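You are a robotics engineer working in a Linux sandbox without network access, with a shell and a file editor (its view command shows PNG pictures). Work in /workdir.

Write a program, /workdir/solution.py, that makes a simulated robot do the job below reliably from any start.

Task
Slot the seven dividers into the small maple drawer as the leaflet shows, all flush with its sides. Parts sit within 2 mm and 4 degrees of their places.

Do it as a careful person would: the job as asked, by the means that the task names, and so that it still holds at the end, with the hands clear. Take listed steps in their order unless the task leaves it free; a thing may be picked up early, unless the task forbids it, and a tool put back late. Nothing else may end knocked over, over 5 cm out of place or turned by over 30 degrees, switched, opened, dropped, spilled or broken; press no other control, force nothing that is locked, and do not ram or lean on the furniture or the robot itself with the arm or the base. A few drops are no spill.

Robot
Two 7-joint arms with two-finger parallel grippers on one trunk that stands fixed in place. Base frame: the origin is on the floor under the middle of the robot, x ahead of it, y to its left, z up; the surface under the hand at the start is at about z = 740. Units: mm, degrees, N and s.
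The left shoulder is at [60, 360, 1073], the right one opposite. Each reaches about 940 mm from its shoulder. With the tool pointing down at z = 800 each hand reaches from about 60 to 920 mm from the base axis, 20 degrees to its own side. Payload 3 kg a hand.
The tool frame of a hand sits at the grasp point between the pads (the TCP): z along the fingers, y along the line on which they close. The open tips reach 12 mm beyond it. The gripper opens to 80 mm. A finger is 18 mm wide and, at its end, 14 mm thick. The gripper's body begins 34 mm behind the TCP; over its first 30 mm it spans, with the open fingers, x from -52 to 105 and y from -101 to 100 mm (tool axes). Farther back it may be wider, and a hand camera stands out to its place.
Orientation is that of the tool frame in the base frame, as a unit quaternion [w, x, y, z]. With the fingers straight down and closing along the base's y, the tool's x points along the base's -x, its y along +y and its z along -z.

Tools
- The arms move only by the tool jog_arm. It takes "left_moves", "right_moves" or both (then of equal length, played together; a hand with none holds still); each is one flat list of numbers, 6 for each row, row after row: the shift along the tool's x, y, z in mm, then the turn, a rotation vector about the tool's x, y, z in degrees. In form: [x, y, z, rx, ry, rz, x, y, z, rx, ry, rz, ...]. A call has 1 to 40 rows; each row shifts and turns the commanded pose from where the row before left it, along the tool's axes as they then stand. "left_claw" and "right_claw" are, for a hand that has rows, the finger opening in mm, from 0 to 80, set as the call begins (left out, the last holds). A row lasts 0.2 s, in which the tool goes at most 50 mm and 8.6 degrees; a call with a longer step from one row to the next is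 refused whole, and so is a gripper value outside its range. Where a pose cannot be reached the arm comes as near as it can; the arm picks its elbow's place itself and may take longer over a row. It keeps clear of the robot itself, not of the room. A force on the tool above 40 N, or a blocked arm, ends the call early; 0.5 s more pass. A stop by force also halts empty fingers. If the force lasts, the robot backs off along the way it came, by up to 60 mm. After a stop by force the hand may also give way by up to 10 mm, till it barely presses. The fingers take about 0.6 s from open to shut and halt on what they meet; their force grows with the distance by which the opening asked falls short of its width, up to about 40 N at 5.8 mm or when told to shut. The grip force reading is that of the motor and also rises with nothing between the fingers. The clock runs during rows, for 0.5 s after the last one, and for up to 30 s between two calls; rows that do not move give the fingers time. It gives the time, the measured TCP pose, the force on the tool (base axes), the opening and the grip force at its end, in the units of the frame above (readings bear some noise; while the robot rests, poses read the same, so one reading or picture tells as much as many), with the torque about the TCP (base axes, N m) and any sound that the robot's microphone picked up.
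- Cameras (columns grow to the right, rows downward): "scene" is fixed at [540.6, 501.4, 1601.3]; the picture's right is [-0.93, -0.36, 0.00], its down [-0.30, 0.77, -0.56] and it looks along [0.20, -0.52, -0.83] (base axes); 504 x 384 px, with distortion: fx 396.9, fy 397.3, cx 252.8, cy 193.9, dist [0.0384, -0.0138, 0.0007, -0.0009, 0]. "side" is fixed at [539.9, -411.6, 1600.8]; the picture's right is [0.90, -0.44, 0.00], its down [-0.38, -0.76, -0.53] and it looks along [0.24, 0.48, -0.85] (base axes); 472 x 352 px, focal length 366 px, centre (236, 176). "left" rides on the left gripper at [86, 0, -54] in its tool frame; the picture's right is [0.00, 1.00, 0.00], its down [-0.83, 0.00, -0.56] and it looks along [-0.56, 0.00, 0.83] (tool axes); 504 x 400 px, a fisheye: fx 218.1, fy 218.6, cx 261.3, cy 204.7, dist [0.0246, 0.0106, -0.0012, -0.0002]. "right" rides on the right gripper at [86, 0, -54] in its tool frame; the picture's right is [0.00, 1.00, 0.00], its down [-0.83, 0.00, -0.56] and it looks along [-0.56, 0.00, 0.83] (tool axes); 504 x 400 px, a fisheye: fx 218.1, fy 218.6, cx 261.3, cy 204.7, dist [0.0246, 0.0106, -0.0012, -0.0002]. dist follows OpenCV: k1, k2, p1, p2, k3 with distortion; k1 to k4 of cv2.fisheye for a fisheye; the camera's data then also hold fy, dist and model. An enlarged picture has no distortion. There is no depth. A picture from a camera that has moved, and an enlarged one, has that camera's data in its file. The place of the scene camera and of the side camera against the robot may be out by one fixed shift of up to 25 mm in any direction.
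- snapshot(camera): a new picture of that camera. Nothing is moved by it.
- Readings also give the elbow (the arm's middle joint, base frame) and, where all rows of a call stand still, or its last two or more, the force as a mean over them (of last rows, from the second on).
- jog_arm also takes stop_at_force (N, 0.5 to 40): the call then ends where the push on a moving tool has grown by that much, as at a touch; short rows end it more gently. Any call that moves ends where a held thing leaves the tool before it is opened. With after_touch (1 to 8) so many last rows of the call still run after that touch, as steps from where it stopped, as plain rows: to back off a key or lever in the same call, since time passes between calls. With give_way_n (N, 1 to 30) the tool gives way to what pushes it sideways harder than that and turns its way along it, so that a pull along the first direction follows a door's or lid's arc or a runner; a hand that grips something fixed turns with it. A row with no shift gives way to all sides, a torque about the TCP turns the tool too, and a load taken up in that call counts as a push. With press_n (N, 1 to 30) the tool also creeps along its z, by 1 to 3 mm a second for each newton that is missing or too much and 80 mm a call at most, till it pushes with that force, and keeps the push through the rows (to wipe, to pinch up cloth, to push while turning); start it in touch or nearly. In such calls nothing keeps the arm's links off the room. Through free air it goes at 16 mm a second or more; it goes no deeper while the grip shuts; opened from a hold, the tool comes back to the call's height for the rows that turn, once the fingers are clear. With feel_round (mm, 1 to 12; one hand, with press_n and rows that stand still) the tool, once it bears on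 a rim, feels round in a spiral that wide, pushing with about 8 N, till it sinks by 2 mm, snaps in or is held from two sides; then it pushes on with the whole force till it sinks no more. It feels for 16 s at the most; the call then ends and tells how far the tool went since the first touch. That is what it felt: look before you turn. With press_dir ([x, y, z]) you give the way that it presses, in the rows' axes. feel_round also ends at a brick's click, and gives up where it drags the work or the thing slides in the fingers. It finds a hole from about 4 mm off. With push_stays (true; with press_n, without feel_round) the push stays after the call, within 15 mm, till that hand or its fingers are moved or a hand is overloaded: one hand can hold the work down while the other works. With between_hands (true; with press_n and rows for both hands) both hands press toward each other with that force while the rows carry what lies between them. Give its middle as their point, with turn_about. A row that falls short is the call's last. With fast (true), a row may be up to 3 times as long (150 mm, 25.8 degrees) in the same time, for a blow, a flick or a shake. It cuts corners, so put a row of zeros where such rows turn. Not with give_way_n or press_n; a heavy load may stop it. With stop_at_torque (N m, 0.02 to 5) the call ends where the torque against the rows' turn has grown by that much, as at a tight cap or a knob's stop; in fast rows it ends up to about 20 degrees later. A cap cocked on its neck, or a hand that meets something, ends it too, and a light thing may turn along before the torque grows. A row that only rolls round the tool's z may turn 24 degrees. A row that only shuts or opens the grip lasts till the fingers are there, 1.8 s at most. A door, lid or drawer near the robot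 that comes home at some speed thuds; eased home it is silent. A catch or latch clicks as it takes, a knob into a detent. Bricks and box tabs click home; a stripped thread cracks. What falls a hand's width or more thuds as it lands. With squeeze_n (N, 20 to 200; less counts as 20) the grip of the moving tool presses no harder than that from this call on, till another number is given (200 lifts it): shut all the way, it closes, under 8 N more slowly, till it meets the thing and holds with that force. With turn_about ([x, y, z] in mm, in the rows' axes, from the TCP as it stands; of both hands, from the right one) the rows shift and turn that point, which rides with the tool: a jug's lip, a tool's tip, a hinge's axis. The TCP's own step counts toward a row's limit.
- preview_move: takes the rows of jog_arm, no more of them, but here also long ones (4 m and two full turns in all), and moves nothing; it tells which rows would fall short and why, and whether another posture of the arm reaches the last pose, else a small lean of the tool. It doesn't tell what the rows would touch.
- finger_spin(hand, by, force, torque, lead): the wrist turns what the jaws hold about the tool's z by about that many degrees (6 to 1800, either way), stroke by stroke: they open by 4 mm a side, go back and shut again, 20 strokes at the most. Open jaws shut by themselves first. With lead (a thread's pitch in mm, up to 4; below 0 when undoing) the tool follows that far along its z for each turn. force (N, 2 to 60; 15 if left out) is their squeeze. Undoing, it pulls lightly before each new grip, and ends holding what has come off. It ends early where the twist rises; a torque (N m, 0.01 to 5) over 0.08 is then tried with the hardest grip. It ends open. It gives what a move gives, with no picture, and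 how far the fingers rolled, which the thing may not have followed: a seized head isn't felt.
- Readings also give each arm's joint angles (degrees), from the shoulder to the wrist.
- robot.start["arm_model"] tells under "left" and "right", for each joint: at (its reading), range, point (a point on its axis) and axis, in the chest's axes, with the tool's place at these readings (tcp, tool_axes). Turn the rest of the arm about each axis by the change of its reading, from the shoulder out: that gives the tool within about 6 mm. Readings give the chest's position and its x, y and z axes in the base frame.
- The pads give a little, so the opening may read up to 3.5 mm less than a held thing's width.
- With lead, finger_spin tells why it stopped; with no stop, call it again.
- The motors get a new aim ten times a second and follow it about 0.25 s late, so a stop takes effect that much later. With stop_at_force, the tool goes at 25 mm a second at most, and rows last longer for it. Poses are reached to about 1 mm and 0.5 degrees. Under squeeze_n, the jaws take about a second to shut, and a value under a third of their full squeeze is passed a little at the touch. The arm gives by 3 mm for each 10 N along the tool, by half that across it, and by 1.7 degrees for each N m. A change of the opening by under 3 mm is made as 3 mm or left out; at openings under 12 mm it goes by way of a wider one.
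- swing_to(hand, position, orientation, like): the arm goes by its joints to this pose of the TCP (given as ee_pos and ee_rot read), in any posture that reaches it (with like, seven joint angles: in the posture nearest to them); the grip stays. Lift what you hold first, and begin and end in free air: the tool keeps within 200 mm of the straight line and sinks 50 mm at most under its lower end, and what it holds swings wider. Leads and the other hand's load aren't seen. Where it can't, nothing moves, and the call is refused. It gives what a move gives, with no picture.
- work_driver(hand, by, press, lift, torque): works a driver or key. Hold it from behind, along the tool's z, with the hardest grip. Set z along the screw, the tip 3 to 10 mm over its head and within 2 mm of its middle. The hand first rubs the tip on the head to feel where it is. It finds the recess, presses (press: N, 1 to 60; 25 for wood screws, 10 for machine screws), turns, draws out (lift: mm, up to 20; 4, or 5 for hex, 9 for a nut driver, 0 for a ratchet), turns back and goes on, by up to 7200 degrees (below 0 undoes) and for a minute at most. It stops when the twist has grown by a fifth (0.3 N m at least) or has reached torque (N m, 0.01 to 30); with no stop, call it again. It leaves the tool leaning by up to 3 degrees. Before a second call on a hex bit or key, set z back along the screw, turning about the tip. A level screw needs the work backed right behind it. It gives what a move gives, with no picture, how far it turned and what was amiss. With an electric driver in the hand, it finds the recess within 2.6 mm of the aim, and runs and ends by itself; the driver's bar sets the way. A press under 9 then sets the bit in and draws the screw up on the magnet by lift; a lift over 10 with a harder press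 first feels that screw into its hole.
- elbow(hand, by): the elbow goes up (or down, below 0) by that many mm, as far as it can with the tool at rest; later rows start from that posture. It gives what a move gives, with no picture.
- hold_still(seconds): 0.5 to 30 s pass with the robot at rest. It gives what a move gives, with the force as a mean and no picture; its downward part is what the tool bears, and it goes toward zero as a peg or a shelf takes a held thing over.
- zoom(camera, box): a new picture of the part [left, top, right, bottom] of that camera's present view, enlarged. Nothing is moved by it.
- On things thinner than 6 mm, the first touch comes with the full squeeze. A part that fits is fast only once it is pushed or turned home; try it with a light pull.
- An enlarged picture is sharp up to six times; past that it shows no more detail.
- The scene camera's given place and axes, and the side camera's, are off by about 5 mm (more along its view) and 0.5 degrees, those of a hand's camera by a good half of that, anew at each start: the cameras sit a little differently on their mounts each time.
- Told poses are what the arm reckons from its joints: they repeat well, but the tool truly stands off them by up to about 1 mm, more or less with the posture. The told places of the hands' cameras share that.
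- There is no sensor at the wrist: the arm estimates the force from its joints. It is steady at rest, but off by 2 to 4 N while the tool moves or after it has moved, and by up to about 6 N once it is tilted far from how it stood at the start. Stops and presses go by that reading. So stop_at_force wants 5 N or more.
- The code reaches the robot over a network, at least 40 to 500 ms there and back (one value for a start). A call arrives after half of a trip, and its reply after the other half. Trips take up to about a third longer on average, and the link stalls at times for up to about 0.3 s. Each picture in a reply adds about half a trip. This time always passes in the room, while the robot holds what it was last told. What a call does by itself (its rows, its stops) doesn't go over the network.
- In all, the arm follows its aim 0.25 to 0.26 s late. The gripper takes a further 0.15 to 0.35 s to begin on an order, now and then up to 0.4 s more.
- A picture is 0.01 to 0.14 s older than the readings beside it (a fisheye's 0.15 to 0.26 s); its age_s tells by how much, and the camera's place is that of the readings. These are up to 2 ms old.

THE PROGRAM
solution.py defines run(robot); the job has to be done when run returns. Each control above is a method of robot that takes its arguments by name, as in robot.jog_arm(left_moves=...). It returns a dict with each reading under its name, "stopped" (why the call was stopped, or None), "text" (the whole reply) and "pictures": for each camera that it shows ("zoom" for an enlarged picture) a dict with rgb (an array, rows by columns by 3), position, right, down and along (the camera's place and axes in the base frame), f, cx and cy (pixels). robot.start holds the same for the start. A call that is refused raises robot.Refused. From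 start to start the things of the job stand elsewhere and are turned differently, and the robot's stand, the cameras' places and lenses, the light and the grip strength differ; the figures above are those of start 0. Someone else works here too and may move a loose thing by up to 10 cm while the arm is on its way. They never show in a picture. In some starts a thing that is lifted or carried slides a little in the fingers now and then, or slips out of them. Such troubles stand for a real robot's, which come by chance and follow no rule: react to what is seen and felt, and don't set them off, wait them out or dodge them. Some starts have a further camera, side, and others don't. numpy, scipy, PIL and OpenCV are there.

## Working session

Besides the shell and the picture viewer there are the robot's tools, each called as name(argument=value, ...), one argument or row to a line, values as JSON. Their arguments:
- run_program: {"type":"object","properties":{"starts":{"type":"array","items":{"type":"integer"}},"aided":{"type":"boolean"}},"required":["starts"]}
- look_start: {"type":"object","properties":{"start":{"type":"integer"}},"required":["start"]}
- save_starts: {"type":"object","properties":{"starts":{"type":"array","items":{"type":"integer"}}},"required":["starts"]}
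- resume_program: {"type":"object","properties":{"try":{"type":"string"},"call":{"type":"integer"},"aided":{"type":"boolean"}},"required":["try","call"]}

Start 0 reads:
t: 0.0
left_ee_pos: [534.5, 240.7, 1070.5]
left_ee_rot: [0.0, 0.0, 1.0, 0.0]
left_contact_force: [0.0, 0.0, 0.0]
left_ft_torque: [0.0, 0.0, 0.0]
left_grip_width: 80.0
left_grip_force: 0.1
left_joint angles: [7.7, -9.8, 6.1, 129.8, 1.2, 60.0, 13.2]
left_elbow: [85.0, 348.0, 1398.1]
right_ee_pos: [568.5, -215.4, 1064.2]
right_ee_rot: [0.0, 0.0, 1.0, 0.001]
right_contact_force: [0.0, 0.0, 0.0]
right_ft_torque: [0.0, 0.0, 0.0]
right_grip_width: 80.0
right_grip_force: 0.2
right_joint angles: [10.7, -2.8, 5.0, 122.9, 0.4, 59.8, 15.6]
right_elbow: [124.0, -340.1, 1393.0]
chest position: [0.1, -0.1, 1073.0]
chest axes: [[1.0, 0.0, 0.0], [0.0, 1.0, 0.0], [0.0, 0.0, 1.0]]
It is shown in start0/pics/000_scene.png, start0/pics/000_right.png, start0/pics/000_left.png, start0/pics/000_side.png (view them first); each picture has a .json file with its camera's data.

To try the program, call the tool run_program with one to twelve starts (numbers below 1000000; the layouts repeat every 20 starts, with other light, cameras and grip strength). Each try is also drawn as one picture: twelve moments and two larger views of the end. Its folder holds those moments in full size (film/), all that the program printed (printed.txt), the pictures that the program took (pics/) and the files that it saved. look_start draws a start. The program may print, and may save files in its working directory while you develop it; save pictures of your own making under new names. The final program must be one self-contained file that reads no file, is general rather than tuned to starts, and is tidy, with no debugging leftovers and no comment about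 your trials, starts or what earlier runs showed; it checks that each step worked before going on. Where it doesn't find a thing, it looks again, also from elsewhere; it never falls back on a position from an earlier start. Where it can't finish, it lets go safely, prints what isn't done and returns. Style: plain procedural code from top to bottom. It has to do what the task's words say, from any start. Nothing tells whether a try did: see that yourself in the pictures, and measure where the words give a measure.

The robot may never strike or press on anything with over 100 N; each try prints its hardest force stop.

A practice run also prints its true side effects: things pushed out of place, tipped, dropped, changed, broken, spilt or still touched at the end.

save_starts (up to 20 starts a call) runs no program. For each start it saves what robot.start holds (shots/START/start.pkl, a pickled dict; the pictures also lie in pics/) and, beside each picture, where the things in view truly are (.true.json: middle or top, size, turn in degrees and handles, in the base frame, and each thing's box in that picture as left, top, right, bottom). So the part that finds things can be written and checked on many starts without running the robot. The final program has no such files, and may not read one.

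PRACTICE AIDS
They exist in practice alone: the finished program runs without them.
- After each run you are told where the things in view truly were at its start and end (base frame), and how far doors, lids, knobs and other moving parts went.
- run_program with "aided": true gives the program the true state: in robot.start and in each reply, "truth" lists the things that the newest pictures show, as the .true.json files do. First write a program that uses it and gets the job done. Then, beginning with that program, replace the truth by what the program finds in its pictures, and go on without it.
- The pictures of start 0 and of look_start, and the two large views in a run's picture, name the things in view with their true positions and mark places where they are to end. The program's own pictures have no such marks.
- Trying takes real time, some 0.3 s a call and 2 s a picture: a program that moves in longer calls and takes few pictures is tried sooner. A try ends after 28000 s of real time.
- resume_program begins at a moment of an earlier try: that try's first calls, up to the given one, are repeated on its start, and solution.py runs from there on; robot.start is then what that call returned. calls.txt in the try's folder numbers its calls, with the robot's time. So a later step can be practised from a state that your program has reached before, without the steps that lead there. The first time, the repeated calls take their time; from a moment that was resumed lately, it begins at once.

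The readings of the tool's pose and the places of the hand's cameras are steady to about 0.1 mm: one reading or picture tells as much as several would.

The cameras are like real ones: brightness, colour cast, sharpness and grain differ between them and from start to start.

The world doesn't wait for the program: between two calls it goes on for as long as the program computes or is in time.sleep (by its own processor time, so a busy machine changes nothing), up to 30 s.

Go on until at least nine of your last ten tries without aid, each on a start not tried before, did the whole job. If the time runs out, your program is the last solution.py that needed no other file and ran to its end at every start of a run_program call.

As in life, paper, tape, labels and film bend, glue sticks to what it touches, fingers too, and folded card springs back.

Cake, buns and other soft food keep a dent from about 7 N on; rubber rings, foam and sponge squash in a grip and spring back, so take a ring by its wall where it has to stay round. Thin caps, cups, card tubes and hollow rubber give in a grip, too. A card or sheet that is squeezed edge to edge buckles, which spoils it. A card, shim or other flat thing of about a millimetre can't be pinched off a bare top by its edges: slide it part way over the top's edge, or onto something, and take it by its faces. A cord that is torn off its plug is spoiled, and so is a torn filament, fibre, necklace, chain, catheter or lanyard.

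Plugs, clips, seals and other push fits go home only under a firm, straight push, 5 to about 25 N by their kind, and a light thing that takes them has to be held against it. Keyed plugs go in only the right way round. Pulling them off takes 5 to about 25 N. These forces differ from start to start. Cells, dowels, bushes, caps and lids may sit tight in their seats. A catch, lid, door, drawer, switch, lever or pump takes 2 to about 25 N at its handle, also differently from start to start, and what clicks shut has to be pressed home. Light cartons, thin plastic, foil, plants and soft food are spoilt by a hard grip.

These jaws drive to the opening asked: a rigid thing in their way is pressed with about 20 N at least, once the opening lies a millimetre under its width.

```bash
cd /workdir; ls -laR . | head -50; cat start0/pics/*.json; nproc; free -g; python3 -c "import numpy, scipy, cv2, PIL, sys; print(sys.version, numpy.__version__, scipy.__version__, cv2.__version__)"
```

```text
.:
total 16
drwxr-xr-x  4 agent agent 4096 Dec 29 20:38 .
drwxr-xr-x 22 root  root  4096 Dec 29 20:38 ..
drwxr-xr-x  2 agent agent 4096 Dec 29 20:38 pics
drwxr-xr-x  3 agent agent 4096 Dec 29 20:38 start0

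./pics:
total 8
drwxr-xr-x 2 agent agent 4096 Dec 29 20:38 .
drwxr-xr-x 4 agent agent 4096 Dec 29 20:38 ..

./start0:
total 12
drwxr-xr-x 3 agent agent 4096 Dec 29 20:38 .
drwxr-xr-x 4 agent agent 4096 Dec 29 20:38 ..
drwxr-xr-x 2 agent agent 4096 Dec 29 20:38 pics

./start0/pics:
total 1064
drwxr-xr-x 2 agent agent   4096 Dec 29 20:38 .
drwxr-xr-x 3 agent agent   4096 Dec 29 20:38 ..
-rw-r--r-- 1 agent agent    269 Jan  1  1970 000_left.json
-rw-r--r-- 1 agent agent 273095 Jan  1  1970 000_left.png
-rw-r--r-- 1 agent agent    269 Jan  1  1970 000_right.json
-rw-r--r-- 1 agent agent 242222 Jan  1  1970 000_right.png
-rw-r--r-- 1 agent agent    274 Jan  1  1970 000_scene.json
-rw-r--r-- 1 agent agent 287961 Jan  1  1970 000_scene.png
-rw-r--r-- 1 agent agent    194 Jan  1  1970 000_side.json
-rw-r--r-- 1 agent agent 251891 Jan  1  1970 000_side.png
{"position": [448.9, 240.5, 1125.4], "right": [0.0024, 1.0, 0.001], "down": [0.8282, -0.0026, 0.5604], "along": [0.5604, -0.0006, -0.8282], "f": 218.1, "cx": 261.3, "cy": 204.7, "fy": 218.6, "dist": [0.0246, 0.0106, -0.0012, -0.0002], "model": "fisheye", "age_s": 0.18}{"position": [482.2, -215.4, 1117.5], "right": [0.0028, 1.0, 0.0021], "down": [0.8278, -0.0035, 0.561], "along": [0.561, 0.0002, -0.8278], "f": 218.1, "cx": 261.3, "cy": 204.7, "fy": 218.6, "dist": [0.0246, 0.0106, -0.0012, -0.0002], "model": "fisheye", "age_s": 0.249}{"position": [540.6, 501.4, 1601.3], "right": [-0.9313, -0.3642, 0.0], "down": [-0.3022, 0.7726, -0.5584], "along": [0.2034, -0.52, -0.8296], "f": 396.9, "cx": 252.8, "cy": 193.9, "fy": 397.3, "dist": [0.0384, -0.0138, 0.0007, -0.0009, 0], "model": "radial", "age_s": 0.078}{"position": [539.9, -411.6, 1600.8], "right": [0.896, -0.444, 0.0], "down": [-0.3754, -0.7577, -0.5339], "along": [0.237, 0.4784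, -0.8456], "f": 366.1, "cx": 236.0, "cy": 176.0, "age_s": 0.086}2
               total        used        free      shared  buff/cache   available
Mem:               3           0           3           0           0           3
Swap:              0           0           0
3.13.15 (main, Aug  5 2026, 12:25:43) [GCC 15.3.0] 2.3.5 1.16.1 4.12.0
```

View /workdir/start0/pics/000_scene.png

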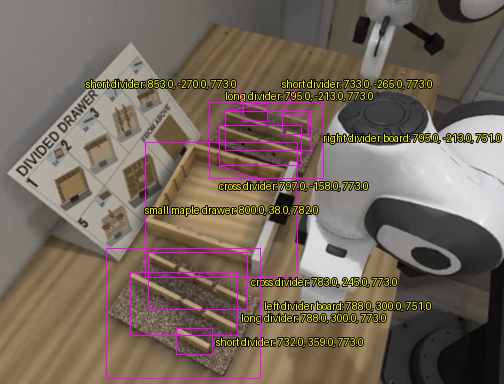

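View /workdir/start0/pics/000_right.png

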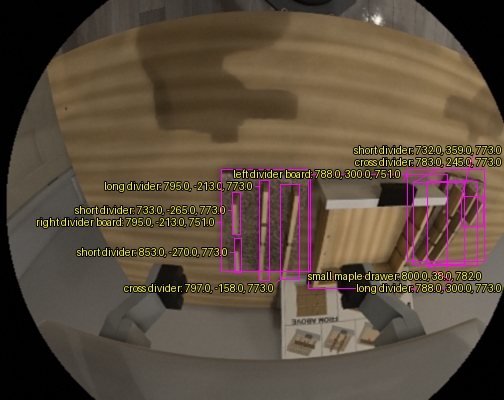

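View /workdir/start0/pics/000_left.png

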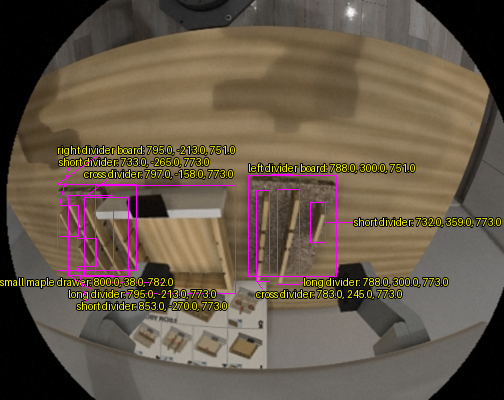

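View /workdir/start0/pics/000_side.png

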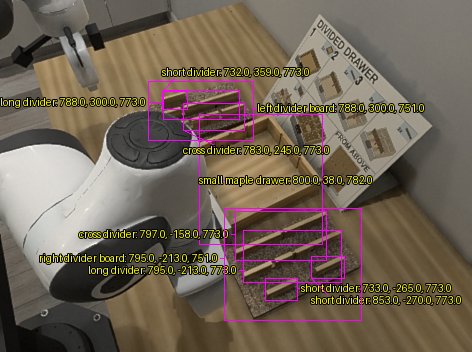

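save_starts(
  starts=[0,1,2,3,4,5,6,7,8,9,10,11,12,13,14,15,16,17,18,19],
)

```text
shots/0: start.pkl, pics/000_scene.true.json, pics/000_right.true.json, pics/000_left.true.json, pics/000_side.true.json
shots/1: start.pkl, pics/000_scene.true.json, pics/000_right.true.json, pics/000_left.true.json, pics/000_side.true.json
shots/2: start.pkl, pics/000_scene.true.json, pics/000_right.true.json, pics/000_left.true.json, pics/000_side.true.json
shots/3: start.pkl, pics/000_scene.true.json, pics/000_right.true.json, pics/000_left.true.json, pics/000_side.true.json
shots/4: start.pkl, pics/000_scene.true.json, pics/000_right.true.json, pics/000_left.true.json, pics/000_side.true.json
shots/5: start.pkl, pics/000_scene.true.json, pics/000_right.true.json, pics/000_left.true.json, pics/000_side.true.json
shots/6: start.pkl, pics/000_scene.true.json, pics/000_right.true.json, pics/000_left.true.json, pics/000_side.true.json
shots/7: start.pkl, pics/000_scene.true.json, pics/000_right.true.json, pics/000_left.true.json, pics/000_side.true.json
shots/8: start.pkl, pics/000_scene.true.json, pics/000_right.true.json, pics/000_left.true.json, pics/000_side.true.json
shots/9: start.pkl, pics/000_scene.true.json, pics/000_right.true.json, pics/000_left.true.json, pics/000_side.true.json
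shots/10: start.pkl, pics/000_scene.true.json, pics/000_right.true.json, pics/000_left.true.json, pics/000_side.true.json
shots/11: start.pkl, pics/000_scene.true.json, pics/000_right.true.json, pics/000_left.true.json, pics/000_side.true.json
shots/12: start.pkl, pics/000_scene.true.json, pics/000_right.true.json, pics/000_left.true.json, pics/000_side.true.json
shots/13: start.pkl, pics/000_scene.true.json, pics/000_right.true.json, pics/000_left.true.json, pics/000_side.true.json
shots/14: start.pkl, pics/000_scene.true.json, pics/000_right.true.json, pics/000_left.true.json, pics/000_side.true.json
shots/15: start.pkl, pics/000_scene.true.json, pics/000_right.true.json, pics/000_left.true.json, pics/000_side.true.json
shots/16: start.pkl, pics/000_scene.true.json, pics/000_right.true.json, pics/000_left.true.json, pics/000_side.true.json
shots/17: start.pkl, pics/000_scene.true.json, pics/000_right.true.json, pics/000_left.true.json, pics/000_side.true.json
shots/18: start.pkl, pics/000_scene.true.json, pics/000_right.true.json, pics/000_left.true.json, pics/000_side.true.json
shots/19: start.pkl, pics/000_scene.true.json, pics/000_right.true.json, pics/000_left.true.json, pics/000_side.true.json
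```

```bash
cd /workdir; ls shots/0 shots/0/pics; cat shots/0/pics/000_scene.true.json; echo; python3 -c "
import pickle
s=pickle.load(open('shots/0/start.pkl','rb'))
for k,v in s.items():
    if k=='pictures':
        for c,p in v.items(): print(c,{a:(b if a!='rgb' else b.shape) for a,b in p.items()})
    else: print(k,v)
"
```

```text
shots/0:
pics
start.pkl

shots/0/pics:
000_left.json
000_left.png
000_left.true.json
000_right.json
000_right.png
000_right.true.json
000_scene.json
000_scene.png
000_scene.true.json
000_side.json
000_side.png
000_side.true.json
{"time_s": 0.0, "things": [{"name": "small maple drawer", "centre": [800.0, 38.0, 782.0], "size": [280.0, 307.0, 84.0], "yaw": -88.0, "tilt": 0, "foot_top_z": [740.0, 824.0], "box": [145, 142, 297, 277]}, {"name": "cross divider", "centre": [783.0, 245.0, 773.0], "size": [235.0, 9.0, 55.0], "yaw": -4.0, "tilt": 0, "foot_top_z": [746.0, 801.0], "box": [148, 252, 247, 309]}, {"name": "long divider", "centre": [788.0, 300.0, 773.0], "size": [247.0, 9.0, 55.0], "yaw": -4.0, "tilt": 0, "foot_top_z": [746.0, 801.0], "box": [130, 272, 237, 335]}, {"name": "long divider", "centre": [795.0, -213.0, 773.0], "size": [247.0, 9.0, 55.0], "yaw": -2.0, "tilt": 0, "foot_top_z": [746.0, 801.0], "box": [225, 111, 311, 150]}, {"name": "cross divider", "centre": [797.0, -158.0, 773.0], "size": [235.0, 9.0, 55.0], "yaw": -2.0, "tilt": 180, "foot_top_z": [746.0, 801.0], "box": [219, 125, 301, 165]}, {"name": "short divider", "centre": [732.0, 359.0, 773.0], "size": [70.0, 9.0, 55.0], "yaw": -4.0, "tilt": 0, "foot_top_z": [746.0, 801.0], "box": [176, 328, 212, 354]}, {"name": "short divider", "centre": [733.0, -265.0, 773.0], "size": [70.0, 9.0, 55.0], "yaw": -2.0, "tilt": 0, "foot_top_z": [746.0, 801.0], "box": [282, 114, 308, 134]},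 {"name": "short divider", "centre": [853.0, -270.0, 773.0], "size": [70.0, 9.0, 55.0], "yaw": -2.0, "tilt": 0, "foot_top_z": [746.0, 801.0], "box": [243, 102, 267, 121]}, {"name": "right divider board", "centre": [795.0, -213.0, 751.0], "size": [165.0, 275.0, 22.0], "yaw": -92.0, "tilt": 0, "foot_top_z": [740.0, 762.0], "box": [209, 102, 323, 178]}, {"name": "left divider board", "centre": [788.0, 300.0, 751.0], "size": [165.0, 275.0, 22.0], "yaw": -94.0, "tilt": 0, "foot_top_z": [740.0, 762.0], "box": [106, 248, 260, 378]}]}
stopped None
text t: 0.0
left_ee_pos: [534.5, 240.7, 1070.5]
left_ee_rot: [0.0, 0.0, 1.0, 0.0]
left_contact_force: [0.0, 0.0, 0.0]
left_ft_torque: [0.0, 0.0, 0.0]
left_grip_width: 80.0
left_grip_force: 0.1
left_joint angles: [7.7, -9.8, 6.1, 129.8, 1.2, 60.0, 13.2]
left_elbow: [85.0, 348.0, 1398.1]
right_ee_pos: [568.5, -215.4, 1064.2]
right_ee_rot: [0.0, 0.0, 1.0, 0.001]
right_contact_force: [0.0, 0.0, 0.0]
right_ft_torque: [0.0, 0.0, 0.0]
right_grip_width: 80.0
right_grip_force: 0.2
right_joint angles: [10.7, -2.8, 5.0, 122.9, 0.4, 59.8, 15.6]
right_elbow: [124.0, -340.1, 1393.0]
chest position: [0.1, -0.1, 1073.0]
chest axes: [[1.0, 0.0, 0.0], [0.0, 1.0, 0.0], [0.0, 0.0, 1.0]]
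t 0.0
left_ee_pos [534.5, 240.7, 1070.5]
left_ee_rot [0.0, 0.0, 1.0, 0.0]
left_contact_force [0.0, 0.0, 0.0]
left_ft_torque [0.0, 0.0, 0.0]
left_grip_width 80.0
left_grip_force 0.1
left_joint angles [7.7, -9.8, 6.1, 129.8, 1.2, 60.0, 13.2]
left_elbow [85.0, 348.0, 1398.1]
right_ee_pos [568.5, -215.4, 1064.2]
right_ee_rot [0.0, 0.0, 1.0, 0.001]
right_contact_force [0.0, 0.0, 0.0]
right_ft_torque [0.0, 0.0, 0.0]
right_grip_width 80.0
right_grip_force 0.2
right_joint angles [10.7, -2.8, 5.0, 122.9, 0.4, 59.8, 15.6]
right_elbow [124.0, -340.1, 1393.0]
chest position [0.1, -0.1, 1073.0]
chest axes [[1.0, 0.0, 0.0], [0.0, 1.0, 0.0], [0.0, 0.0, 1.0]]
scene {'position': array([ 540.6,  501.4, 1601.3]), 'right': array([-0.9313, -0.3642,  0.    ]), 'down': array([-0.3022,  0.7726, -0.5584]), 'along': array([ 0.2034, -0.52  , -0.8296]), 'f': 396.9, 'cx': 252.8, 'cy': 193.9, 'fy': 397.3, 'dist': array([ 0.0384, -0.0138,  0.0007, -0.0009,  0.    ]), 'model': 'radial', 'age_s': 0.078, 'rgb': (384, 504, 3)}
right {'position': array([ 482.2, -215.4, 1117.5]), 'right': array([0.0028, 1.    , 0.0021]), 'down': array([ 0.8278, -0.0035,  0.561 ]), 'along': array([ 5.610e-01,  2.000e-04, -8.278e-01]), 'f': 218.1, 'cx': 261.3, 'cy': 204.7, 'fy': 218.6, 'dist': array([ 0.0246,  0.0106, -0.0012, -0.0002]), 'model': 'fisheye', 'age_s': 0.249, 'rgb': (400, 504, 3)}
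left {'position': array([ 448.9,  240.5, 1125.4]), 'right': array([0.0024, 1.    , 0.001 ]), 'down': array([ 0.8282, -0.0026,  0.5604]), 'along': array([ 5.604e-01, -6.000e-04, -8.282e-01]), 'f': 218.1, 'cx': 261.3, 'cy': 204.7, 'fy': 218.6, 'dist': array([ 0.0246,  0.0106, -0.0012, -0.0002]), 'model': 'fisheye', 'age_s': 0.18, 'rgb': (400, 504, 3)}
side {'position': array([ 539.9, -411.6, 1600.8]), 'right': array([ 0.896, -0.444,  0.   ]), 'down': array([-0.3754, -0.7577, -0.5339]), 'along': array([ 0.237 ,  0.4784, -0.8456]), 'f': 366.1, 'cx': 236.0, 'cy': 176.0, 'age_s': 0.086, 'rgb': (352, 472, 3)}
arm_model {'left': {'at': [7.75, -9.83, 6.13, 129.82, 1.2, 59.98, 13.18], 'range': [[-164.0, 164.0], [-99.0, 99.0], [-164.0, 164.0], [6.0, 174.0], [-164.0, 164.0], [-33.0, 179.0], [-209.0, 119.0]], 'point': [[60.0, 360.0, 0.0], [60.0, 360.0, 0.0], [6.6, 367.3, 311.4], [85.5, 347.6, 325.4], [448.9, 260.7, 204.5], [448.9, 260.7, 204.5], [534.5, 240.6, 97.5]], 'axis': [[0.0, 0.0, -1.0], [0.1348, 0.9909, 0.0], [0.1691, -0.023, -0.9853], [0.2383, 0.971, 0.0182], [-0.8428, 0.1975, 0.5007], [0.2281, 0.9736, 0.0], [0.0005, -0.0001, 1.0]], 'slides': [False, False, False, False, False, False, False], 'tcp': [534.5, 240.7, -2.5], 'tool_axes': [[-1.0, 0.0001, 0.0005], [0.0001, 1.0, 0.0001], [-0.0005, 0.0001, -1.0]]}, 'right': {'at': [10.73, -2.77, 5.03, 122.91, 0.37, 59.83, 15.61], 'range': [[-164.0, 164.0], [-99.0, 99.0], [-164.0, 164.0], [6.0, 174.0], [-164.0, 164.0], [-33.0, 179.0], [-209.0, 119.0]], 'point': [[60.0, -360.0, 0.0], [60.0, -360.0, 0.0], [45.0, -362.8, 315.6], [124.3, -340.4, 319.6], [483.9, -239.5, 198.0], [483.9, -239.5, 198.0], [568.7, -215.8, 91.1]], 'axis': [[0.0, 0.0, 1.0], [-0.1862, 0.9825, 0.0], [-0.0474, -0.009, 0.9988], [-0.2715, 0.9624, -0.0042], [0.8328, 0.2328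, -0.5023], [-0.2685, 0.9633, 0.0013], [-0.0001, 0.0013, -1.0]], 'slides': [False, False, False, False, False, False, False], 'tcp': [568.6, -215.6, -8.9], 'tool_axes': [[-1.0, 0.0006, 0.0001], [0.0006, 1.0, 0.0013], [-0.0001, 0.0013, -1.0]]}}
```

```bash
cd /workdir; python3 -c "
import json,glob,pickle
for s in range(20):
    th={}
    for f in glob.glob(f'shots/{s}/pics/*.true.json'):
        for t in json.load(open(f))['things']:
            th[(t['name'],tuple(t['centre']))]=t
    st=pickle.load(open(f'shots/{s}/start.pkl','rb'))
    print('---',s, list(st['pictures']), st['left_ee_pos'], st['right_ee_pos'], st['chest position'])
    for k in sorted(th,key=lambda k:-k[1][1]):
        t=th[k]; print('  ',t['name'],t['centre'],t['size'],t['yaw'],t['tilt'],t['foot_top_z'], {a:b for a,b in t.items() if a not in ('name','centre','size','yaw','tilt','foot_top_z','box')} or '')
"
```

```text
--- 0 ['scene', 'right', 'left', 'side'] [534.5, 240.7, 1070.5] [568.5, -215.4, 1064.2] [0.1, -0.1, 1073.0]
   short divider [732.0, 359.0, 773.0] [70.0, 9.0, 55.0] -4.0 0 [746.0, 801.0] 
   long divider [788.0, 300.0, 773.0] [247.0, 9.0, 55.0] -4.0 0 [746.0, 801.0] 
   left divider board [788.0, 300.0, 751.0] [165.0, 275.0, 22.0] -94.0 0 [740.0, 762.0] 
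   cross divider [783.0, 245.0, 773.0] [235.0, 9.0, 55.0] -4.0 0 [746.0, 801.0] 
   small maple drawer [800.0, 38.0, 782.0] [280.0, 307.0, 84.0] -88.0 0 [740.0, 824.0] 
   cross divider [797.0, -158.0, 773.0] [235.0, 9.0, 55.0] -2.0 180 [746.0, 801.0] 
   long divider [795.0, -213.0, 773.0] [247.0, 9.0, 55.0] -2.0 0 [746.0, 801.0] 
   right divider board [795.0, -213.0, 751.0] [165.0, 275.0, 22.0] -92.0 0 [740.0, 762.0] 
   short divider [733.0, -265.0, 773.0] [70.0, 9.0, 55.0] -2.0 0 [746.0, 801.0] 
   short divider [853.0, -270.0, 773.0] [70.0, 9.0, 55.0] -2.0 0 [746.0, 801.0] 
--- 1 ['scene', 'right', 'left', 'side'] [510.1, 106.4, 1076.0] [546.5, -384.1, 1107.8] [0.1, 0.1, 1073.2]
   short divider [529.0, 275.0, 773.0] [70.0, 9.0, 55.0] -10.0 0 [746.0, 801.0] 
   long divider [578.0, 211.0, 773.0] [247.0, 9.0, 55.0] -10.0 0 [746.0, 801.0] 
   left divider board [578.0, 211.0, 751.0] [165.0, 275.0, 22.0] -100.0 0 [740.0, 762.0] 
   cross divider [569.0, 157.0, 773.0] [235.0, 9.0, 55.0] -10.0 0 [746.0, 801.0] 
   small maple drawer [587.0, -71.0, 782.0] [280.0, 307.0, 84.0] -91.0 0 [740.0, 824.0] 
   cross divider [595.0, -260.0, 773.0] [235.0, 9.0, 55.0] 0.0 180 [746.0, 801.0] 
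   long divider [595.0, -315.0, 773.0] [247.0, 9.0, 55.0] 0.0 0 [746.0, 801.0] 
   right divider board [595.0, -315.0, 751.0] [165.0, 275.0, 22.0] -90.0 0 [740.0, 762.0] 
   short divider [535.0, -370.0, 773.0] [70.0, 9.0, 55.0] 0.0 0 [746.0, 801.0] 
   short divider [655.0, -370.0, 773.0] [70.0, 9.0, 55.0] 0.0 0 [746.0, 801.0] 
--- 2 ['scene', 'right', 'left', 'side'] [557.5, 110.2, 1043.4] [468.0, -236.2, 1040.5] [-0.2, -0.1, 1072.9]
   short divider [635.0, 270.0, 773.0] [70.0, 9.0, 55.0] 0.0 0 [746.0, 801.0] 
   long divider [695.0, 215.0, 773.0] [247.0, 9.0, 55.0] 0.0 0 [746.0, 801.0] 
   left divider board [695.0, 215.0, 751.0] [165.0, 275.0, 22.0] -90.0 0 [740.0, 762.0] 
   cross divider [695.0, 160.0, 773.0] [235.0, 9.0, 55.0] 0.0 0 [746.0, 801.0] 
   small maple drawer [681.0, -29.0, 782.0] [280.0, 307.0, 84.0] -90.0 0 [740.0, 824.0] 
   cross divider [687.0, -233.0, 773.0] [235.0, 9.0, 55.0] -2.0 180 [746.0, 801.0] 
   long divider [685.0, -288.0, 773.0] [247.0, 9.0, 55.0] -2.0 0 [746.0, 801.0] 
   right divider board [685.0, -288.0, 751.0] [165.0, 275.0, 22.0] -92.0 0 [740.0, 762.0] 
   short divider [623.0, -341.0, 773.0] [70.0, 9.0, 55.0] -2.0 0 [746.0, 801.0] 
   short divider [743.0, -346.0, 773.0] [70.0, 9.0, 55.0] -2.0 0 [746.0, 801.0] 
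--- 3 ['scene', 'right', 'left', 'side'] [612.2, 210.4, 1081.2] [369.4, -644.2, 1020.9] [-0.1, 0.1, 1072.9]
   short divider [684.0, 372.0, 773.0] [70.0, 9.0, 55.0] -1.0 0 [746.0, 801.0] 
   long divider [743.0, 316.0, 773.0] [247.0, 9.0, 55.0] -1.0 0 [746.0, 801.0] 
   left divider board [743.0, 316.0, 751.0] [165.0, 275.0, 22.0] -91.0 0 [740.0, 762.0] 
   cross divider [742.0, 261.0, 773.0] [235.0, 9.0, 55.0] -1.0 0 [746.0, 801.0] 
   small maple drawer [734.0, 67.0, 782.0] [280.0, 307.0, 84.0] -91.0 0 [740.0, 824.0] 
   cross divider [741.0, -161.0, 773.0] [235.0, 9.0, 55.0] -5.0 180 [746.0, 801.0] 
   long divider [736.0, -216.0, 773.0] [247.0, 9.0, 55.0] -5.0 0 [746.0, 801.0] 
   short divider [671.0, -265.0, 773.0] [70.0, 9.0, 55.0] -5.0 0 [746.0, 801.0] 
   short divider [791.0, -277.0, 773.0] [70.0, 9.0, 55.0] -5.0 0 [746.0, 801.0] 
--- 4 ['scene', 'right', 'left', 'side'] [424.6, 288.0, 1009.3] [539.7, -185.4, 1096.0] [-0.1, -0.0, 1072.9]
   short divider [524.0, 472.0, 773.0] [70.0, 9.0, 55.0] 6.0 0 [746.0, 801.0] 
   long divider [590.0, 424.0, 773.0] [247.0, 9.0, 55.0] 6.0 0 [746.0, 801.0] 
   left divider board [590.0, 424.0, 751.0] [165.0, 275.0, 22.0] -84.0 0 [740.0, 762.0] 
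   cross divider [595.0, 369.0, 773.0] [235.0, 9.0, 55.0] 6.0 0 [746.0, 801.0] 
   small maple drawer [591.0, 137.0, 782.0] [280.0, 307.0, 84.0] -86.0 0 [740.0, 824.0] 
   cross divider [600.0, -68.0, 773.0] [235.0, 9.0, 55.0] -5.0 180 [746.0, 801.0] 
   long divider [595.0, -123.0, 773.0] [247.0, 9.0, 55.0] -5.0 0 [746.0, 801.0] 
   right divider board [595.0, -123.0, 751.0] [165.0, 275.0, 22.0] -95.0 0 [740.0, 762.0] 
   short divider [531.0, -173.0, 773.0] [70.0, 9.0, 55.0] -5.0 0 [746.0, 801.0] 
   short divider [650.0, -183.0, 773.0] [70.0, 9.0, 55.0] -5.0 0 [746.0, 801.0] 
--- 5 ['scene', 'right', 'left', 'side'] [516.3, 202.0, 1027.2] [595.5, -206.8, 1097.7] [-0.1, -0.1, 1072.9]
   short divider [635.0, 369.0, 773.0] [70.0, 9.0, 55.0] -1.0 0 [746.0, 801.0] 
   long divider [694.0, 314.0, 773.0] [247.0, 9.0, 55.0] -1.0 0 [746.0, 801.0] 
   left divider board [694.0, 314.0, 751.0] [165.0, 275.0, 22.0] -91.0 0 [740.0, 762.0] 
   cross divider [694.0, 259.0, 773.0] [235.0, 9.0, 55.0] -1.0 0 [746.0, 801.0] 
   small maple drawer [698.0, 51.0, 782.0] [280.0, 307.0, 84.0] -87.0 0 [740.0, 824.0] 
   cross divider [691.0, -154.0, 773.0] [235.0, 9.0, 55.0] -3.0 180 [746.0, 801.0] 
   long divider [688.0, -209.0, 773.0] [247.0, 9.0, 55.0] -3.0 0 [746.0, 801.0] 
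   right divider board [688.0, -209.0, 751.0] [165.0, 275.0, 22.0] -93.0 0 [740.0, 762.0] 
   short divider [625.0, -260.0, 773.0] [70.0, 9.0, 55.0] -3.0 0 [746.0, 801.0] 
   short divider [745.0, -267.0, 773.0] [70.0, 9.0, 55.0] -3.0 0 [746.0, 801.0] 
--- 6 ['scene', 'right', 'left', 'side'] [494.0, 282.9, 1069.9] [555.8, -168.4, 1066.4] [0.0, 0.1, 1073.3]
   short divider [666.0, 427.0, 773.0] [70.0, 9.0, 55.0] 1.0 0 [746.0, 801.0] 
   long divider [727.0, 373.0, 773.0] [247.0, 9.0, 55.0] 1.0 0 [746.0, 801.0] 
   left divider board [727.0, 373.0, 751.0] [165.0, 275.0, 22.0] -89.0 0 [740.0, 762.0] 
   cross divider [728.0, 318.0, 773.0] [235.0, 9.0, 55.0] 1.0 0 [746.0, 801.0] 
   small maple drawer [737.0, 89.0, 782.0] [280.0, 307.0, 84.0] -94.0 0 [740.0, 824.0] 
   cross divider [745.0, -110.0, 773.0] [235.0, 9.0, 55.0] 0.0 180 [746.0, 801.0] 
   long divider [745.0, -165.0, 773.0] [247.0, 9.0, 55.0] 0.0 0 [746.0, 801.0] 
   right divider board [745.0, -165.0, 751.0] [165.0, 275.0, 22.0] -90.0 0 [740.0, 762.0] 
   short divider [685.0, -220.0, 773.0] [70.0, 9.0, 55.0] 0.0 0 [746.0, 801.0] 
   short divider [805.0, -220.0, 773.0] [70.0, 9.0, 55.0] 0.0 0 [746.0, 801.0] 
--- 7 ['scene', 'right', 'left', 'side'] [500.2, 353.4, 1051.4] [507.7, -85.6, 1048.5] [-0.1, 0.1, 1072.9]
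   short divider [635.0, 470.0, 773.0] [70.0, 9.0, 55.0] 0.0 0 [746.0, 801.0] 
   long divider [695.0, 415.0, 773.0] [247.0, 9.0, 55.0] 0.0 0 [746.0, 801.0] 
   left divider board [695.0, 415.0, 751.0] [165.0, 275.0, 22.0] -90.0 0 [740.0, 762.0] 
   cross divider [695.0, 360.0, 773.0] [235.0, 9.0, 55.0] 0.0 0 [746.0, 801.0] 
   small maple drawer [681.0, 166.0, 782.0] [280.0, 307.0, 84.0] -94.0 0 [740.0, 824.0] 
   cross divider [699.0, -61.0, 773.0] [235.0, 9.0, 55.0] -3.0 180 [746.0, 801.0] 
   long divider [696.0, -115.0, 773.0] [247.0, 9.0, 55.0] -3.0 0 [746.0, 801.0] 
   right divider board [696.0, -115.0, 751.0] [165.0, 275.0, 22.0] -93.0 0 [740.0, 762.0] 
   short divider [634.0, -167.0, 773.0] [70.0, 9.0, 55.0] -3.0 0 [746.0, 801.0] 
   short divider [754.0, -173.0, 773.0] [70.0, 9.0, 55.0] -3.0 0 [746.0, 801.0] 
--- 8 ['scene', 'right', 'left', 'side'] [593.1, 128.8, 1049.2] [512.7, -255.5, 1047.9] [-0.1, -0.1, 1073.1]
   short divider [735.0, 270.0, 773.0] [70.0, 9.0, 55.0] 0.0 0 [746.0, 801.0] 
   long divider [795.0, 215.0, 773.0] [247.0, 9.0, 55.0] 0.0 0 [746.0, 801.0] 
   left divider board [795.0, 215.0, 751.0] [165.0, 275.0, 22.0] -90.0 0 [740.0, 762.0] 
   cross divider [795.0, 160.0, 773.0] [235.0, 9.0, 55.0] 0.0 0 [746.0, 801.0] 
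   small maple drawer [751.0, -41.0, 782.0] [280.0, 307.0, 84.0] -177.0 0 [740.0, 824.0] 
   cross divider [782.0, -252.0, 773.0] [235.0, 9.0, 55.0] 0.0 180 [746.0, 801.0] 
   long divider [781.0, -307.0, 773.0] [247.0, 9.0, 55.0] 0.0 0 [746.0, 801.0] 
   right divider board [781.0, -307.0, 751.0] [165.0, 275.0, 22.0] -90.0 0 [740.0, 762.0] 
   short divider [721.0, -361.0, 773.0] [70.0, 9.0, 55.0] 0.0 0 [746.0, 801.0] 
   short divider [841.0, -362.0, 773.0] [70.0, 9.0, 55.0] 0.0 0 [746.0, 801.0] 
--- 9 ['scene', 'right', 'left', 'side'] [499.2, 255.2, 1083.9] [473.6, -203.0, 1003.4] [-0.1, -0.1, 1072.8]
   short divider [633.0, 374.0, 773.0] [70.0, 9.0, 55.0] 0.0 0 [746.0, 801.0] 
   long divider [693.0, 319.0, 773.0] [247.0, 9.0, 55.0] 0.0 0 [746.0, 801.0] 
   left divider board [693.0, 319.0, 751.0] [165.0, 275.0, 22.0] -90.0 0 [740.0, 762.0] 
   cross divider [694.0, 264.0, 773.0] [235.0, 9.0, 55.0] 0.0 0 [746.0, 801.0] 
   small maple drawer [688.0, 45.0, 782.0] [280.0, 307.0, 84.0] -98.0 0 [740.0, 824.0] 
   cross divider [691.0, -165.0, 773.0] [235.0, 9.0, 55.0] 2.0 180 [746.0, 801.0] 
   long divider [693.0, -220.0, 773.0] [247.0, 9.0, 55.0] 2.0 0 [746.0, 801.0] 
   right divider board [693.0, -220.0, 751.0] [165.0, 275.0, 22.0] -88.0 0 [740.0, 762.0] 
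   short divider [755.0, -273.0, 773.0] [70.0, 9.0, 55.0] 2.0 0 [746.0, 801.0] 
   short divider [635.0, -277.0, 773.0] [70.0, 9.0, 55.0] 2.0 0 [746.0, 801.0] 
--- 10 ['scene', 'right', 'left', 'side'] [462.0, 259.6, 1084.7] [650.2, -205.0, 1040.7] [-0.0, -0.0, 1073.0]
   short divider [669.0, 360.0, 773.0] [70.0, 9.0, 55.0] 4.0 0 [746.0, 801.0] 
   long divider [733.0, 309.0, 773.0] [247.0, 9.0, 55.0] 4.0 0 [746.0, 801.0] 
   left divider board [733.0, 309.0, 751.0] [165.0, 275.0, 22.0] -86.0 0 [740.0, 762.0] 
   cross divider [736.0, 254.0, 773.0] [235.0, 9.0, 55.0] 4.0 0 [746.0, 801.0] 
   small maple drawer [757.0, 58.0, 782.0] [280.0, 307.0, 84.0] -90.0 0 [740.0, 824.0] 
   cross divider [726.0, -132.0, 773.0] [235.0, 9.0, 55.0] 0.0 180 [746.0, 801.0] 
   long divider [725.0, -187.0, 773.0] [247.0, 9.0, 55.0] 0.0 0 [746.0, 801.0] 
   right divider board [725.0, -187.0, 751.0] [165.0, 275.0, 22.0] -90.0 0 [740.0, 762.0] 
   short divider [665.0, -242.0, 773.0] [70.0, 9.0, 55.0] 0.0 0 [746.0, 801.0] 
   short divider [785.0, -243.0, 773.0] [70.0, 9.0, 55.0] 0.0 0 [746.0, 801.0] 
--- 11 ['scene', 'right', 'left', 'side'] [535.5, 202.0, 1081.6] [484.1, -206.4, 1095.8] [-0.0, -0.0, 1072.9]
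   short divider [616.0, 343.0, 773.0] [70.0, 9.0, 55.0] 1.0 0 [746.0, 801.0] 
   long divider [677.0, 289.0, 773.0] [247.0, 9.0, 55.0] 1.0 0 [746.0, 801.0] 
   left divider board [677.0, 289.0, 751.0] [165.0, 275.0, 22.0] -89.0 0 [740.0, 762.0] 
   cross divider [678.0, 234.0, 773.0] [235.0, 9.0, 55.0] 1.0 0 [746.0, 801.0] 
   small maple drawer [690.0, 32.0, 782.0] [280.0, 307.0, 84.0] -87.0 0 [740.0, 824.0] 
   cross divider [695.0, -160.0, 773.0] [235.0, 9.0, 55.0] 0.0 180 [746.0, 801.0] 
   long divider [695.0, -215.0, 773.0] [247.0, 9.0, 55.0] 0.0 0 [746.0, 801.0] 
   right divider board [695.0, -215.0, 751.0] [165.0, 275.0, 22.0] -90.0 0 [740.0, 762.0] 
   short divider [635.0, -270.0, 773.0] [70.0, 9.0, 55.0] 0.0 0 [746.0, 801.0] 
   short divider [755.0, -270.0, 773.0] [70.0, 9.0, 55.0] 0.0 0 [746.0, 801.0] 
--- 12 ['scene', 'right', 'left', 'side'] [546.5, 245.0, 1091.1] [510.1, -130.5, 1034.2] [0.1, -0.2, 1073.0]
   short divider [625.0, 418.0, 773.0] [70.0, 9.0, 55.0] 6.0 0 [746.0, 801.0] 
   long divider [691.0, 370.0, 773.0] [247.0, 9.0, 55.0] 6.0 0 [746.0, 801.0] 
   left divider board [691.0, 370.0, 751.0] [165.0, 275.0, 22.0] -84.0 0 [740.0, 762.0] 
   cross divider [696.0, 315.0, 773.0] [235.0, 9.0, 55.0] 6.0 0 [746.0, 801.0] 
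   small maple drawer [689.0, 85.0, 782.0] [280.0, 307.0, 84.0] 94.0 0 [740.0, 824.0] 
   cross divider [695.0, -110.0, 773.0] [235.0, 9.0, 55.0] 0.0 180 [746.0, 801.0] 
   long divider [695.0, -165.0, 773.0] [247.0, 9.0, 55.0] 0.0 0 [746.0, 801.0] 
   right divider board [695.0, -165.0, 751.0] [165.0, 275.0, 22.0] -90.0 0 [740.0, 762.0] 
   short divider [635.0, -220.0, 773.0] [70.0, 9.0, 55.0] 0.0 0 [746.0, 801.0] 
   short divider [755.0, -220.0, 773.0] [70.0, 9.0, 55.0] 0.0 0 [746.0, 801.0] 
--- 13 ['scene', 'right', 'left', 'side'] [512.8, 297.6, 1047.0] [519.0, -139.7, 1068.9] [-0.0, -0.2, 1073.1]
   short divider [570.0, 429.0, 773.0] [70.0, 9.0, 55.0] 0.0 0 [746.0, 801.0] 
   long divider [630.0, 374.0, 773.0] [247.0, 9.0, 55.0] 0.0 0 [746.0, 801.0] 
   left divider board [630.0, 374.0, 751.0] [165.0, 275.0, 22.0] -90.0 0 [740.0, 762.0] 
   cross divider [630.0, 319.0, 773.0] [235.0, 9.0, 55.0] 0.0 0 [746.0, 801.0] 
   small maple drawer [642.0, 119.0, 782.0] [280.0, 307.0, 84.0] -91.0 0 [740.0, 824.0] 
   cross divider [635.0, -101.0, 773.0] [235.0, 9.0, 55.0] -2.0 180 [746.0, 801.0] 
   long divider [633.0, -156.0, 773.0] [247.0, 9.0, 55.0] -2.0 0 [746.0, 801.0] 
   right divider board [633.0, -156.0, 751.0] [165.0, 275.0, 22.0] -92.0 0 [740.0, 762.0] 
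   short divider [572.0, -209.0, 773.0] [70.0, 9.0, 55.0] -2.0 0 [746.0, 801.0] 
   short divider [692.0, -212.0, 773.0] [70.0, 9.0, 55.0] -2.0 0 [746.0, 801.0] 
--- 14 ['scene', 'right', 'left', 'side'] [602.9, 201.1, 1018.0] [588.8, -206.4, 1056.3] [-0.2, -0.1, 1073.1]
   short divider [732.0, 365.0, 773.0] [70.0, 9.0, 55.0] 0.0 0 [746.0, 801.0] 
   long divider [792.0, 310.0, 773.0] [247.0, 9.0, 55.0] 0.0 0 [746.0, 801.0] 
   left divider board [792.0, 310.0, 751.0] [165.0, 275.0, 22.0] -90.0 0 [740.0, 762.0] 
   cross divider [791.0, 255.0, 773.0] [235.0, 9.0, 55.0] 0.0 0 [746.0, 801.0] 
   small maple drawer [794.0, 33.0, 782.0] [280.0, 307.0, 84.0] -86.0 0 [740.0, 824.0] 
   cross divider [795.0, -160.0, 773.0] [235.0, 9.0, 55.0] 0.0 180 [746.0, 801.0] 
   long divider [795.0, -215.0, 773.0] [247.0, 9.0, 55.0] 0.0 0 [746.0, 801.0] 
   right divider board [795.0, -215.0, 751.0] [165.0, 275.0, 22.0] -90.0 0 [740.0, 762.0] 
   short divider [735.0, -270.0, 773.0] [70.0, 9.0, 55.0] 0.0 0 [746.0, 801.0] 
   short divider [855.0, -270.0, 773.0] [70.0, 9.0, 55.0] 0.0 0 [746.0, 801.0] 
--- 15 ['scene', 'right', 'left', 'side'] [463.4, 226.5, 1038.6] [604.0, -245.3, 1092.3] [0.0, 0.1, 1073.1]
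   short divider [529.0, 425.0, 773.0] [70.0, 9.0, 55.0] -4.0 0 [746.0, 801.0] 
   long divider [585.0, 366.0, 773.0] [247.0, 9.0, 55.0] -4.0 0 [746.0, 801.0] 
   left divider board [585.0, 366.0, 751.0] [165.0, 275.0, 22.0] -94.0 0 [740.0, 762.0] 
   cross divider [581.0, 311.0, 773.0] [235.0, 9.0, 55.0] -4.0 0 [746.0, 801.0] 
   small maple drawer [591.0, 99.0, 782.0] [280.0, 307.0, 84.0] -92.0 0 [740.0, 824.0] 
   cross divider [590.0, -108.0, 773.0] [235.0, 9.0, 55.0] 0.0 180 [746.0, 801.0] 
   long divider [590.0, -163.0, 773.0] [247.0, 9.0, 55.0] 0.0 0 [746.0, 801.0] 
   right divider board [590.0, -163.0, 751.0] [165.0, 275.0, 22.0] -90.0 0 [740.0, 762.0] 
   short divider [530.0, -218.0, 773.0] [70.0, 9.0, 55.0] 0.0 0 [746.0, 801.0] 
   short divider [650.0, -218.0, 773.0] [70.0, 9.0, 55.0] 0.0 0 [746.0, 801.0] 
--- 16 ['scene', 'right', 'left', 'side'] [578.6, 305.7, 1066.2] [573.9, -182.2, 1010.5] [0.1, 0.0, 1072.9]
   short divider [535.0, 470.0, 773.0] [70.0, 9.0, 55.0] 0.0 0 [746.0, 801.0] 
   long divider [595.0, 415.0, 773.0] [247.0, 9.0, 55.0] 0.0 0 [746.0, 801.0] 
   left divider board [595.0, 415.0, 751.0] [165.0, 275.0, 22.0] -90.0 0 [740.0, 762.0] 
   cross divider [595.0, 360.0, 773.0] [235.0, 9.0, 55.0] 0.0 0 [746.0, 801.0] 
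   small maple drawer [583.0, 146.0, 782.0] [280.0, 307.0, 84.0] -84.0 0 [740.0, 824.0] 
   drawer leaflet [873.0, 107.0, 873.0] [420.0, 193.0, 265.0] -89.0 0 [740.0, 1005.0] 
   cross divider [591.0, -56.0, 773.0] [235.0, 9.0, 55.0] 0.0 180 [746.0, 801.0] 
   long divider [592.0, -111.0, 773.0] [247.0, 9.0, 55.0] 0.0 0 [746.0, 801.0] 
   right divider board [592.0, -111.0, 751.0] [165.0, 275.0, 22.0] -90.0 0 [740.0, 762.0] 
   short divider [652.0, -165.0, 773.0] [70.0, 9.0, 55.0] 0.0 0 [746.0, 801.0] 
   short divider [532.0, -166.0, 773.0] [70.0, 9.0, 55.0] 0.0 0 [746.0, 801.0] 
--- 17 ['scene', 'right', 'left', 'side'] [536.0, 288.0, 1043.9] [478.0, -228.5, 1101.5] [0.1, -0.1, 1073.1]
   short divider [666.0, 401.0, 773.0] [70.0, 9.0, 55.0] -2.0 0 [746.0, 801.0] 
   long divider [725.0, 344.0, 773.0] [247.0, 9.0, 55.0] -2.0 0 [746.0, 801.0] 
   left divider board [725.0, 344.0, 751.0] [165.0, 275.0, 22.0] -92.0 0 [740.0, 762.0] 
   cross divider [723.0, 289.0, 773.0] [235.0, 9.0, 55.0] -2.0 0 [746.0, 801.0] 
   small maple drawer [739.0, 87.0, 782.0] [280.0, 307.0, 84.0] -94.0 0 [740.0, 824.0] 
   cross divider [745.0, -110.0, 773.0] [235.0, 9.0, 55.0] 0.0 180 [746.0, 801.0] 
   long divider [745.0, -165.0, 773.0] [247.0, 9.0, 55.0] 0.0 0 [746.0, 801.0] 
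   right divider board [745.0, -165.0, 751.0] [165.0, 275.0, 22.0] -90.0 0 [740.0, 762.0] 
   short divider [685.0, -220.0, 773.0] [70.0, 9.0, 55.0] 0.0 0 [746.0, 801.0] 
   short divider [805.0, -220.0, 773.0] [70.0, 9.0, 55.0] 0.0 0 [746.0, 801.0] 
--- 18 ['scene', 'right', 'left', 'side'] [535.0, 311.9, 1026.2] [638.2, -214.0, 1059.7] [-0.0, 0.1, 1073.1]
   short divider [535.0, 420.0, 773.0] [70.0, 9.0, 55.0] 0.0 0 [746.0, 801.0] 
   long divider [595.0, 365.0, 773.0] [247.0, 9.0, 55.0] 0.0 0 [746.0, 801.0] 
   left divider board [595.0, 365.0, 751.0] [165.0, 275.0, 22.0] -90.0 0 [740.0, 762.0] 
   cross divider [595.0, 310.0, 773.0] [235.0, 9.0, 55.0] 0.0 0 [746.0, 801.0] 
   small maple drawer [605.0, 115.0, 782.0] [280.0, 307.0, 84.0] -89.0 0 [740.0, 824.0] 
   drawer leaflet [873.0, 100.0, 873.0] [420.0, 193.0, 265.0] -90.0 0 [740.0, 1005.0] 
   cross divider [576.0, -105.0, 773.0] [235.0, 9.0, 55.0] 3.0 180 [746.0, 801.0] 
   long divider [579.0, -160.0, 773.0] [247.0, 9.0, 55.0] 3.0 0 [746.0, 801.0] 
   right divider board [579.0, -160.0, 751.0] [165.0, 275.0, 22.0] -87.0 0 [740.0, 762.0] 
   short divider [642.0, -211.0, 773.0] [70.0, 9.0, 55.0] 3.0 0 [746.0, 801.0] 
   short divider [522.0, -219.0, 773.0] [70.0, 9.0, 55.0] 3.0 0 [746.0, 801.0] 
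--- 19 ['scene', 'right', 'left', 'side'] [657.2, 199.1, 1071.7] [464.7, -302.2, 1103.8] [0.1, -0.2, 1073.0]
   short divider [525.0, 318.0, 773.0] [70.0, 9.0, 55.0] -7.0 0 [746.0, 801.0] 
   long divider [578.0, 256.0, 773.0] [247.0, 9.0, 55.0] -7.0 0 [746.0, 801.0] 
   left divider board [578.0, 256.0, 751.0] [165.0, 275.0, 22.0] -97.0 0 [740.0, 762.0] 
   cross divider [571.0, 201.0, 773.0] [235.0, 9.0, 55.0] -7.0 0 [746.0, 801.0] 
   drawer leaflet [873.0, 0.0, 873.0] [420.0, 193.0, 265.0] -90.0 0 [740.0, 1005.0] 
   small maple drawer [603.0, -11.0, 782.0] [280.0, 307.0, 84.0] -89.0 0 [740.0, 824.0] 
   cross divider [595.0, -210.0, 773.0] [235.0, 9.0, 55.0] 0.0 180 [746.0, 801.0] 
   long divider [595.0, -265.0, 773.0] [247.0, 9.0, 55.0] 0.0 0 [746.0, 801.0] 
   right divider board [595.0, -265.0, 751.0] [165.0, 275.0, 22.0] -90.0 0 [740.0, 762.0] 
   short divider [535.0, -320.0, 773.0] [70.0, 9.0, 55.0] 0.0 0 [746.0, 801.0] 
   short divider [655.0, -320.0, 773.0] [70.0, 9.0, 55.0] 0.0 0 [746.0, 801.0] 
```

```bash
cd /workdir; mkdir -p tmp; python3 -c "
import pickle, numpy as np, cv2
ims=[]
for s in range(20):
    st=pickle.load(open(f'shots/{s}/start.pkl','rb'))
    im=st['pictures']['scene']['rgb']
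    im=cv2.resize(im,(504,384)); cv2.putText(im,str(s),(5,25),0,0.9,(255,0,0),2)
    ims.append(im)
for k in range(2):
    a=ims[k*12:(k+1)*12]
    while len(a)<12: a.append(np.zeros_like(ims[0]))
    M=np.vstack([np.hstack(a[r*4:r*4+4]) for r in range(3)])
    cv2.imwrite(f'tmp/m{k}.png',M[:,:,::-1])
"
```

```text
(no output)
```

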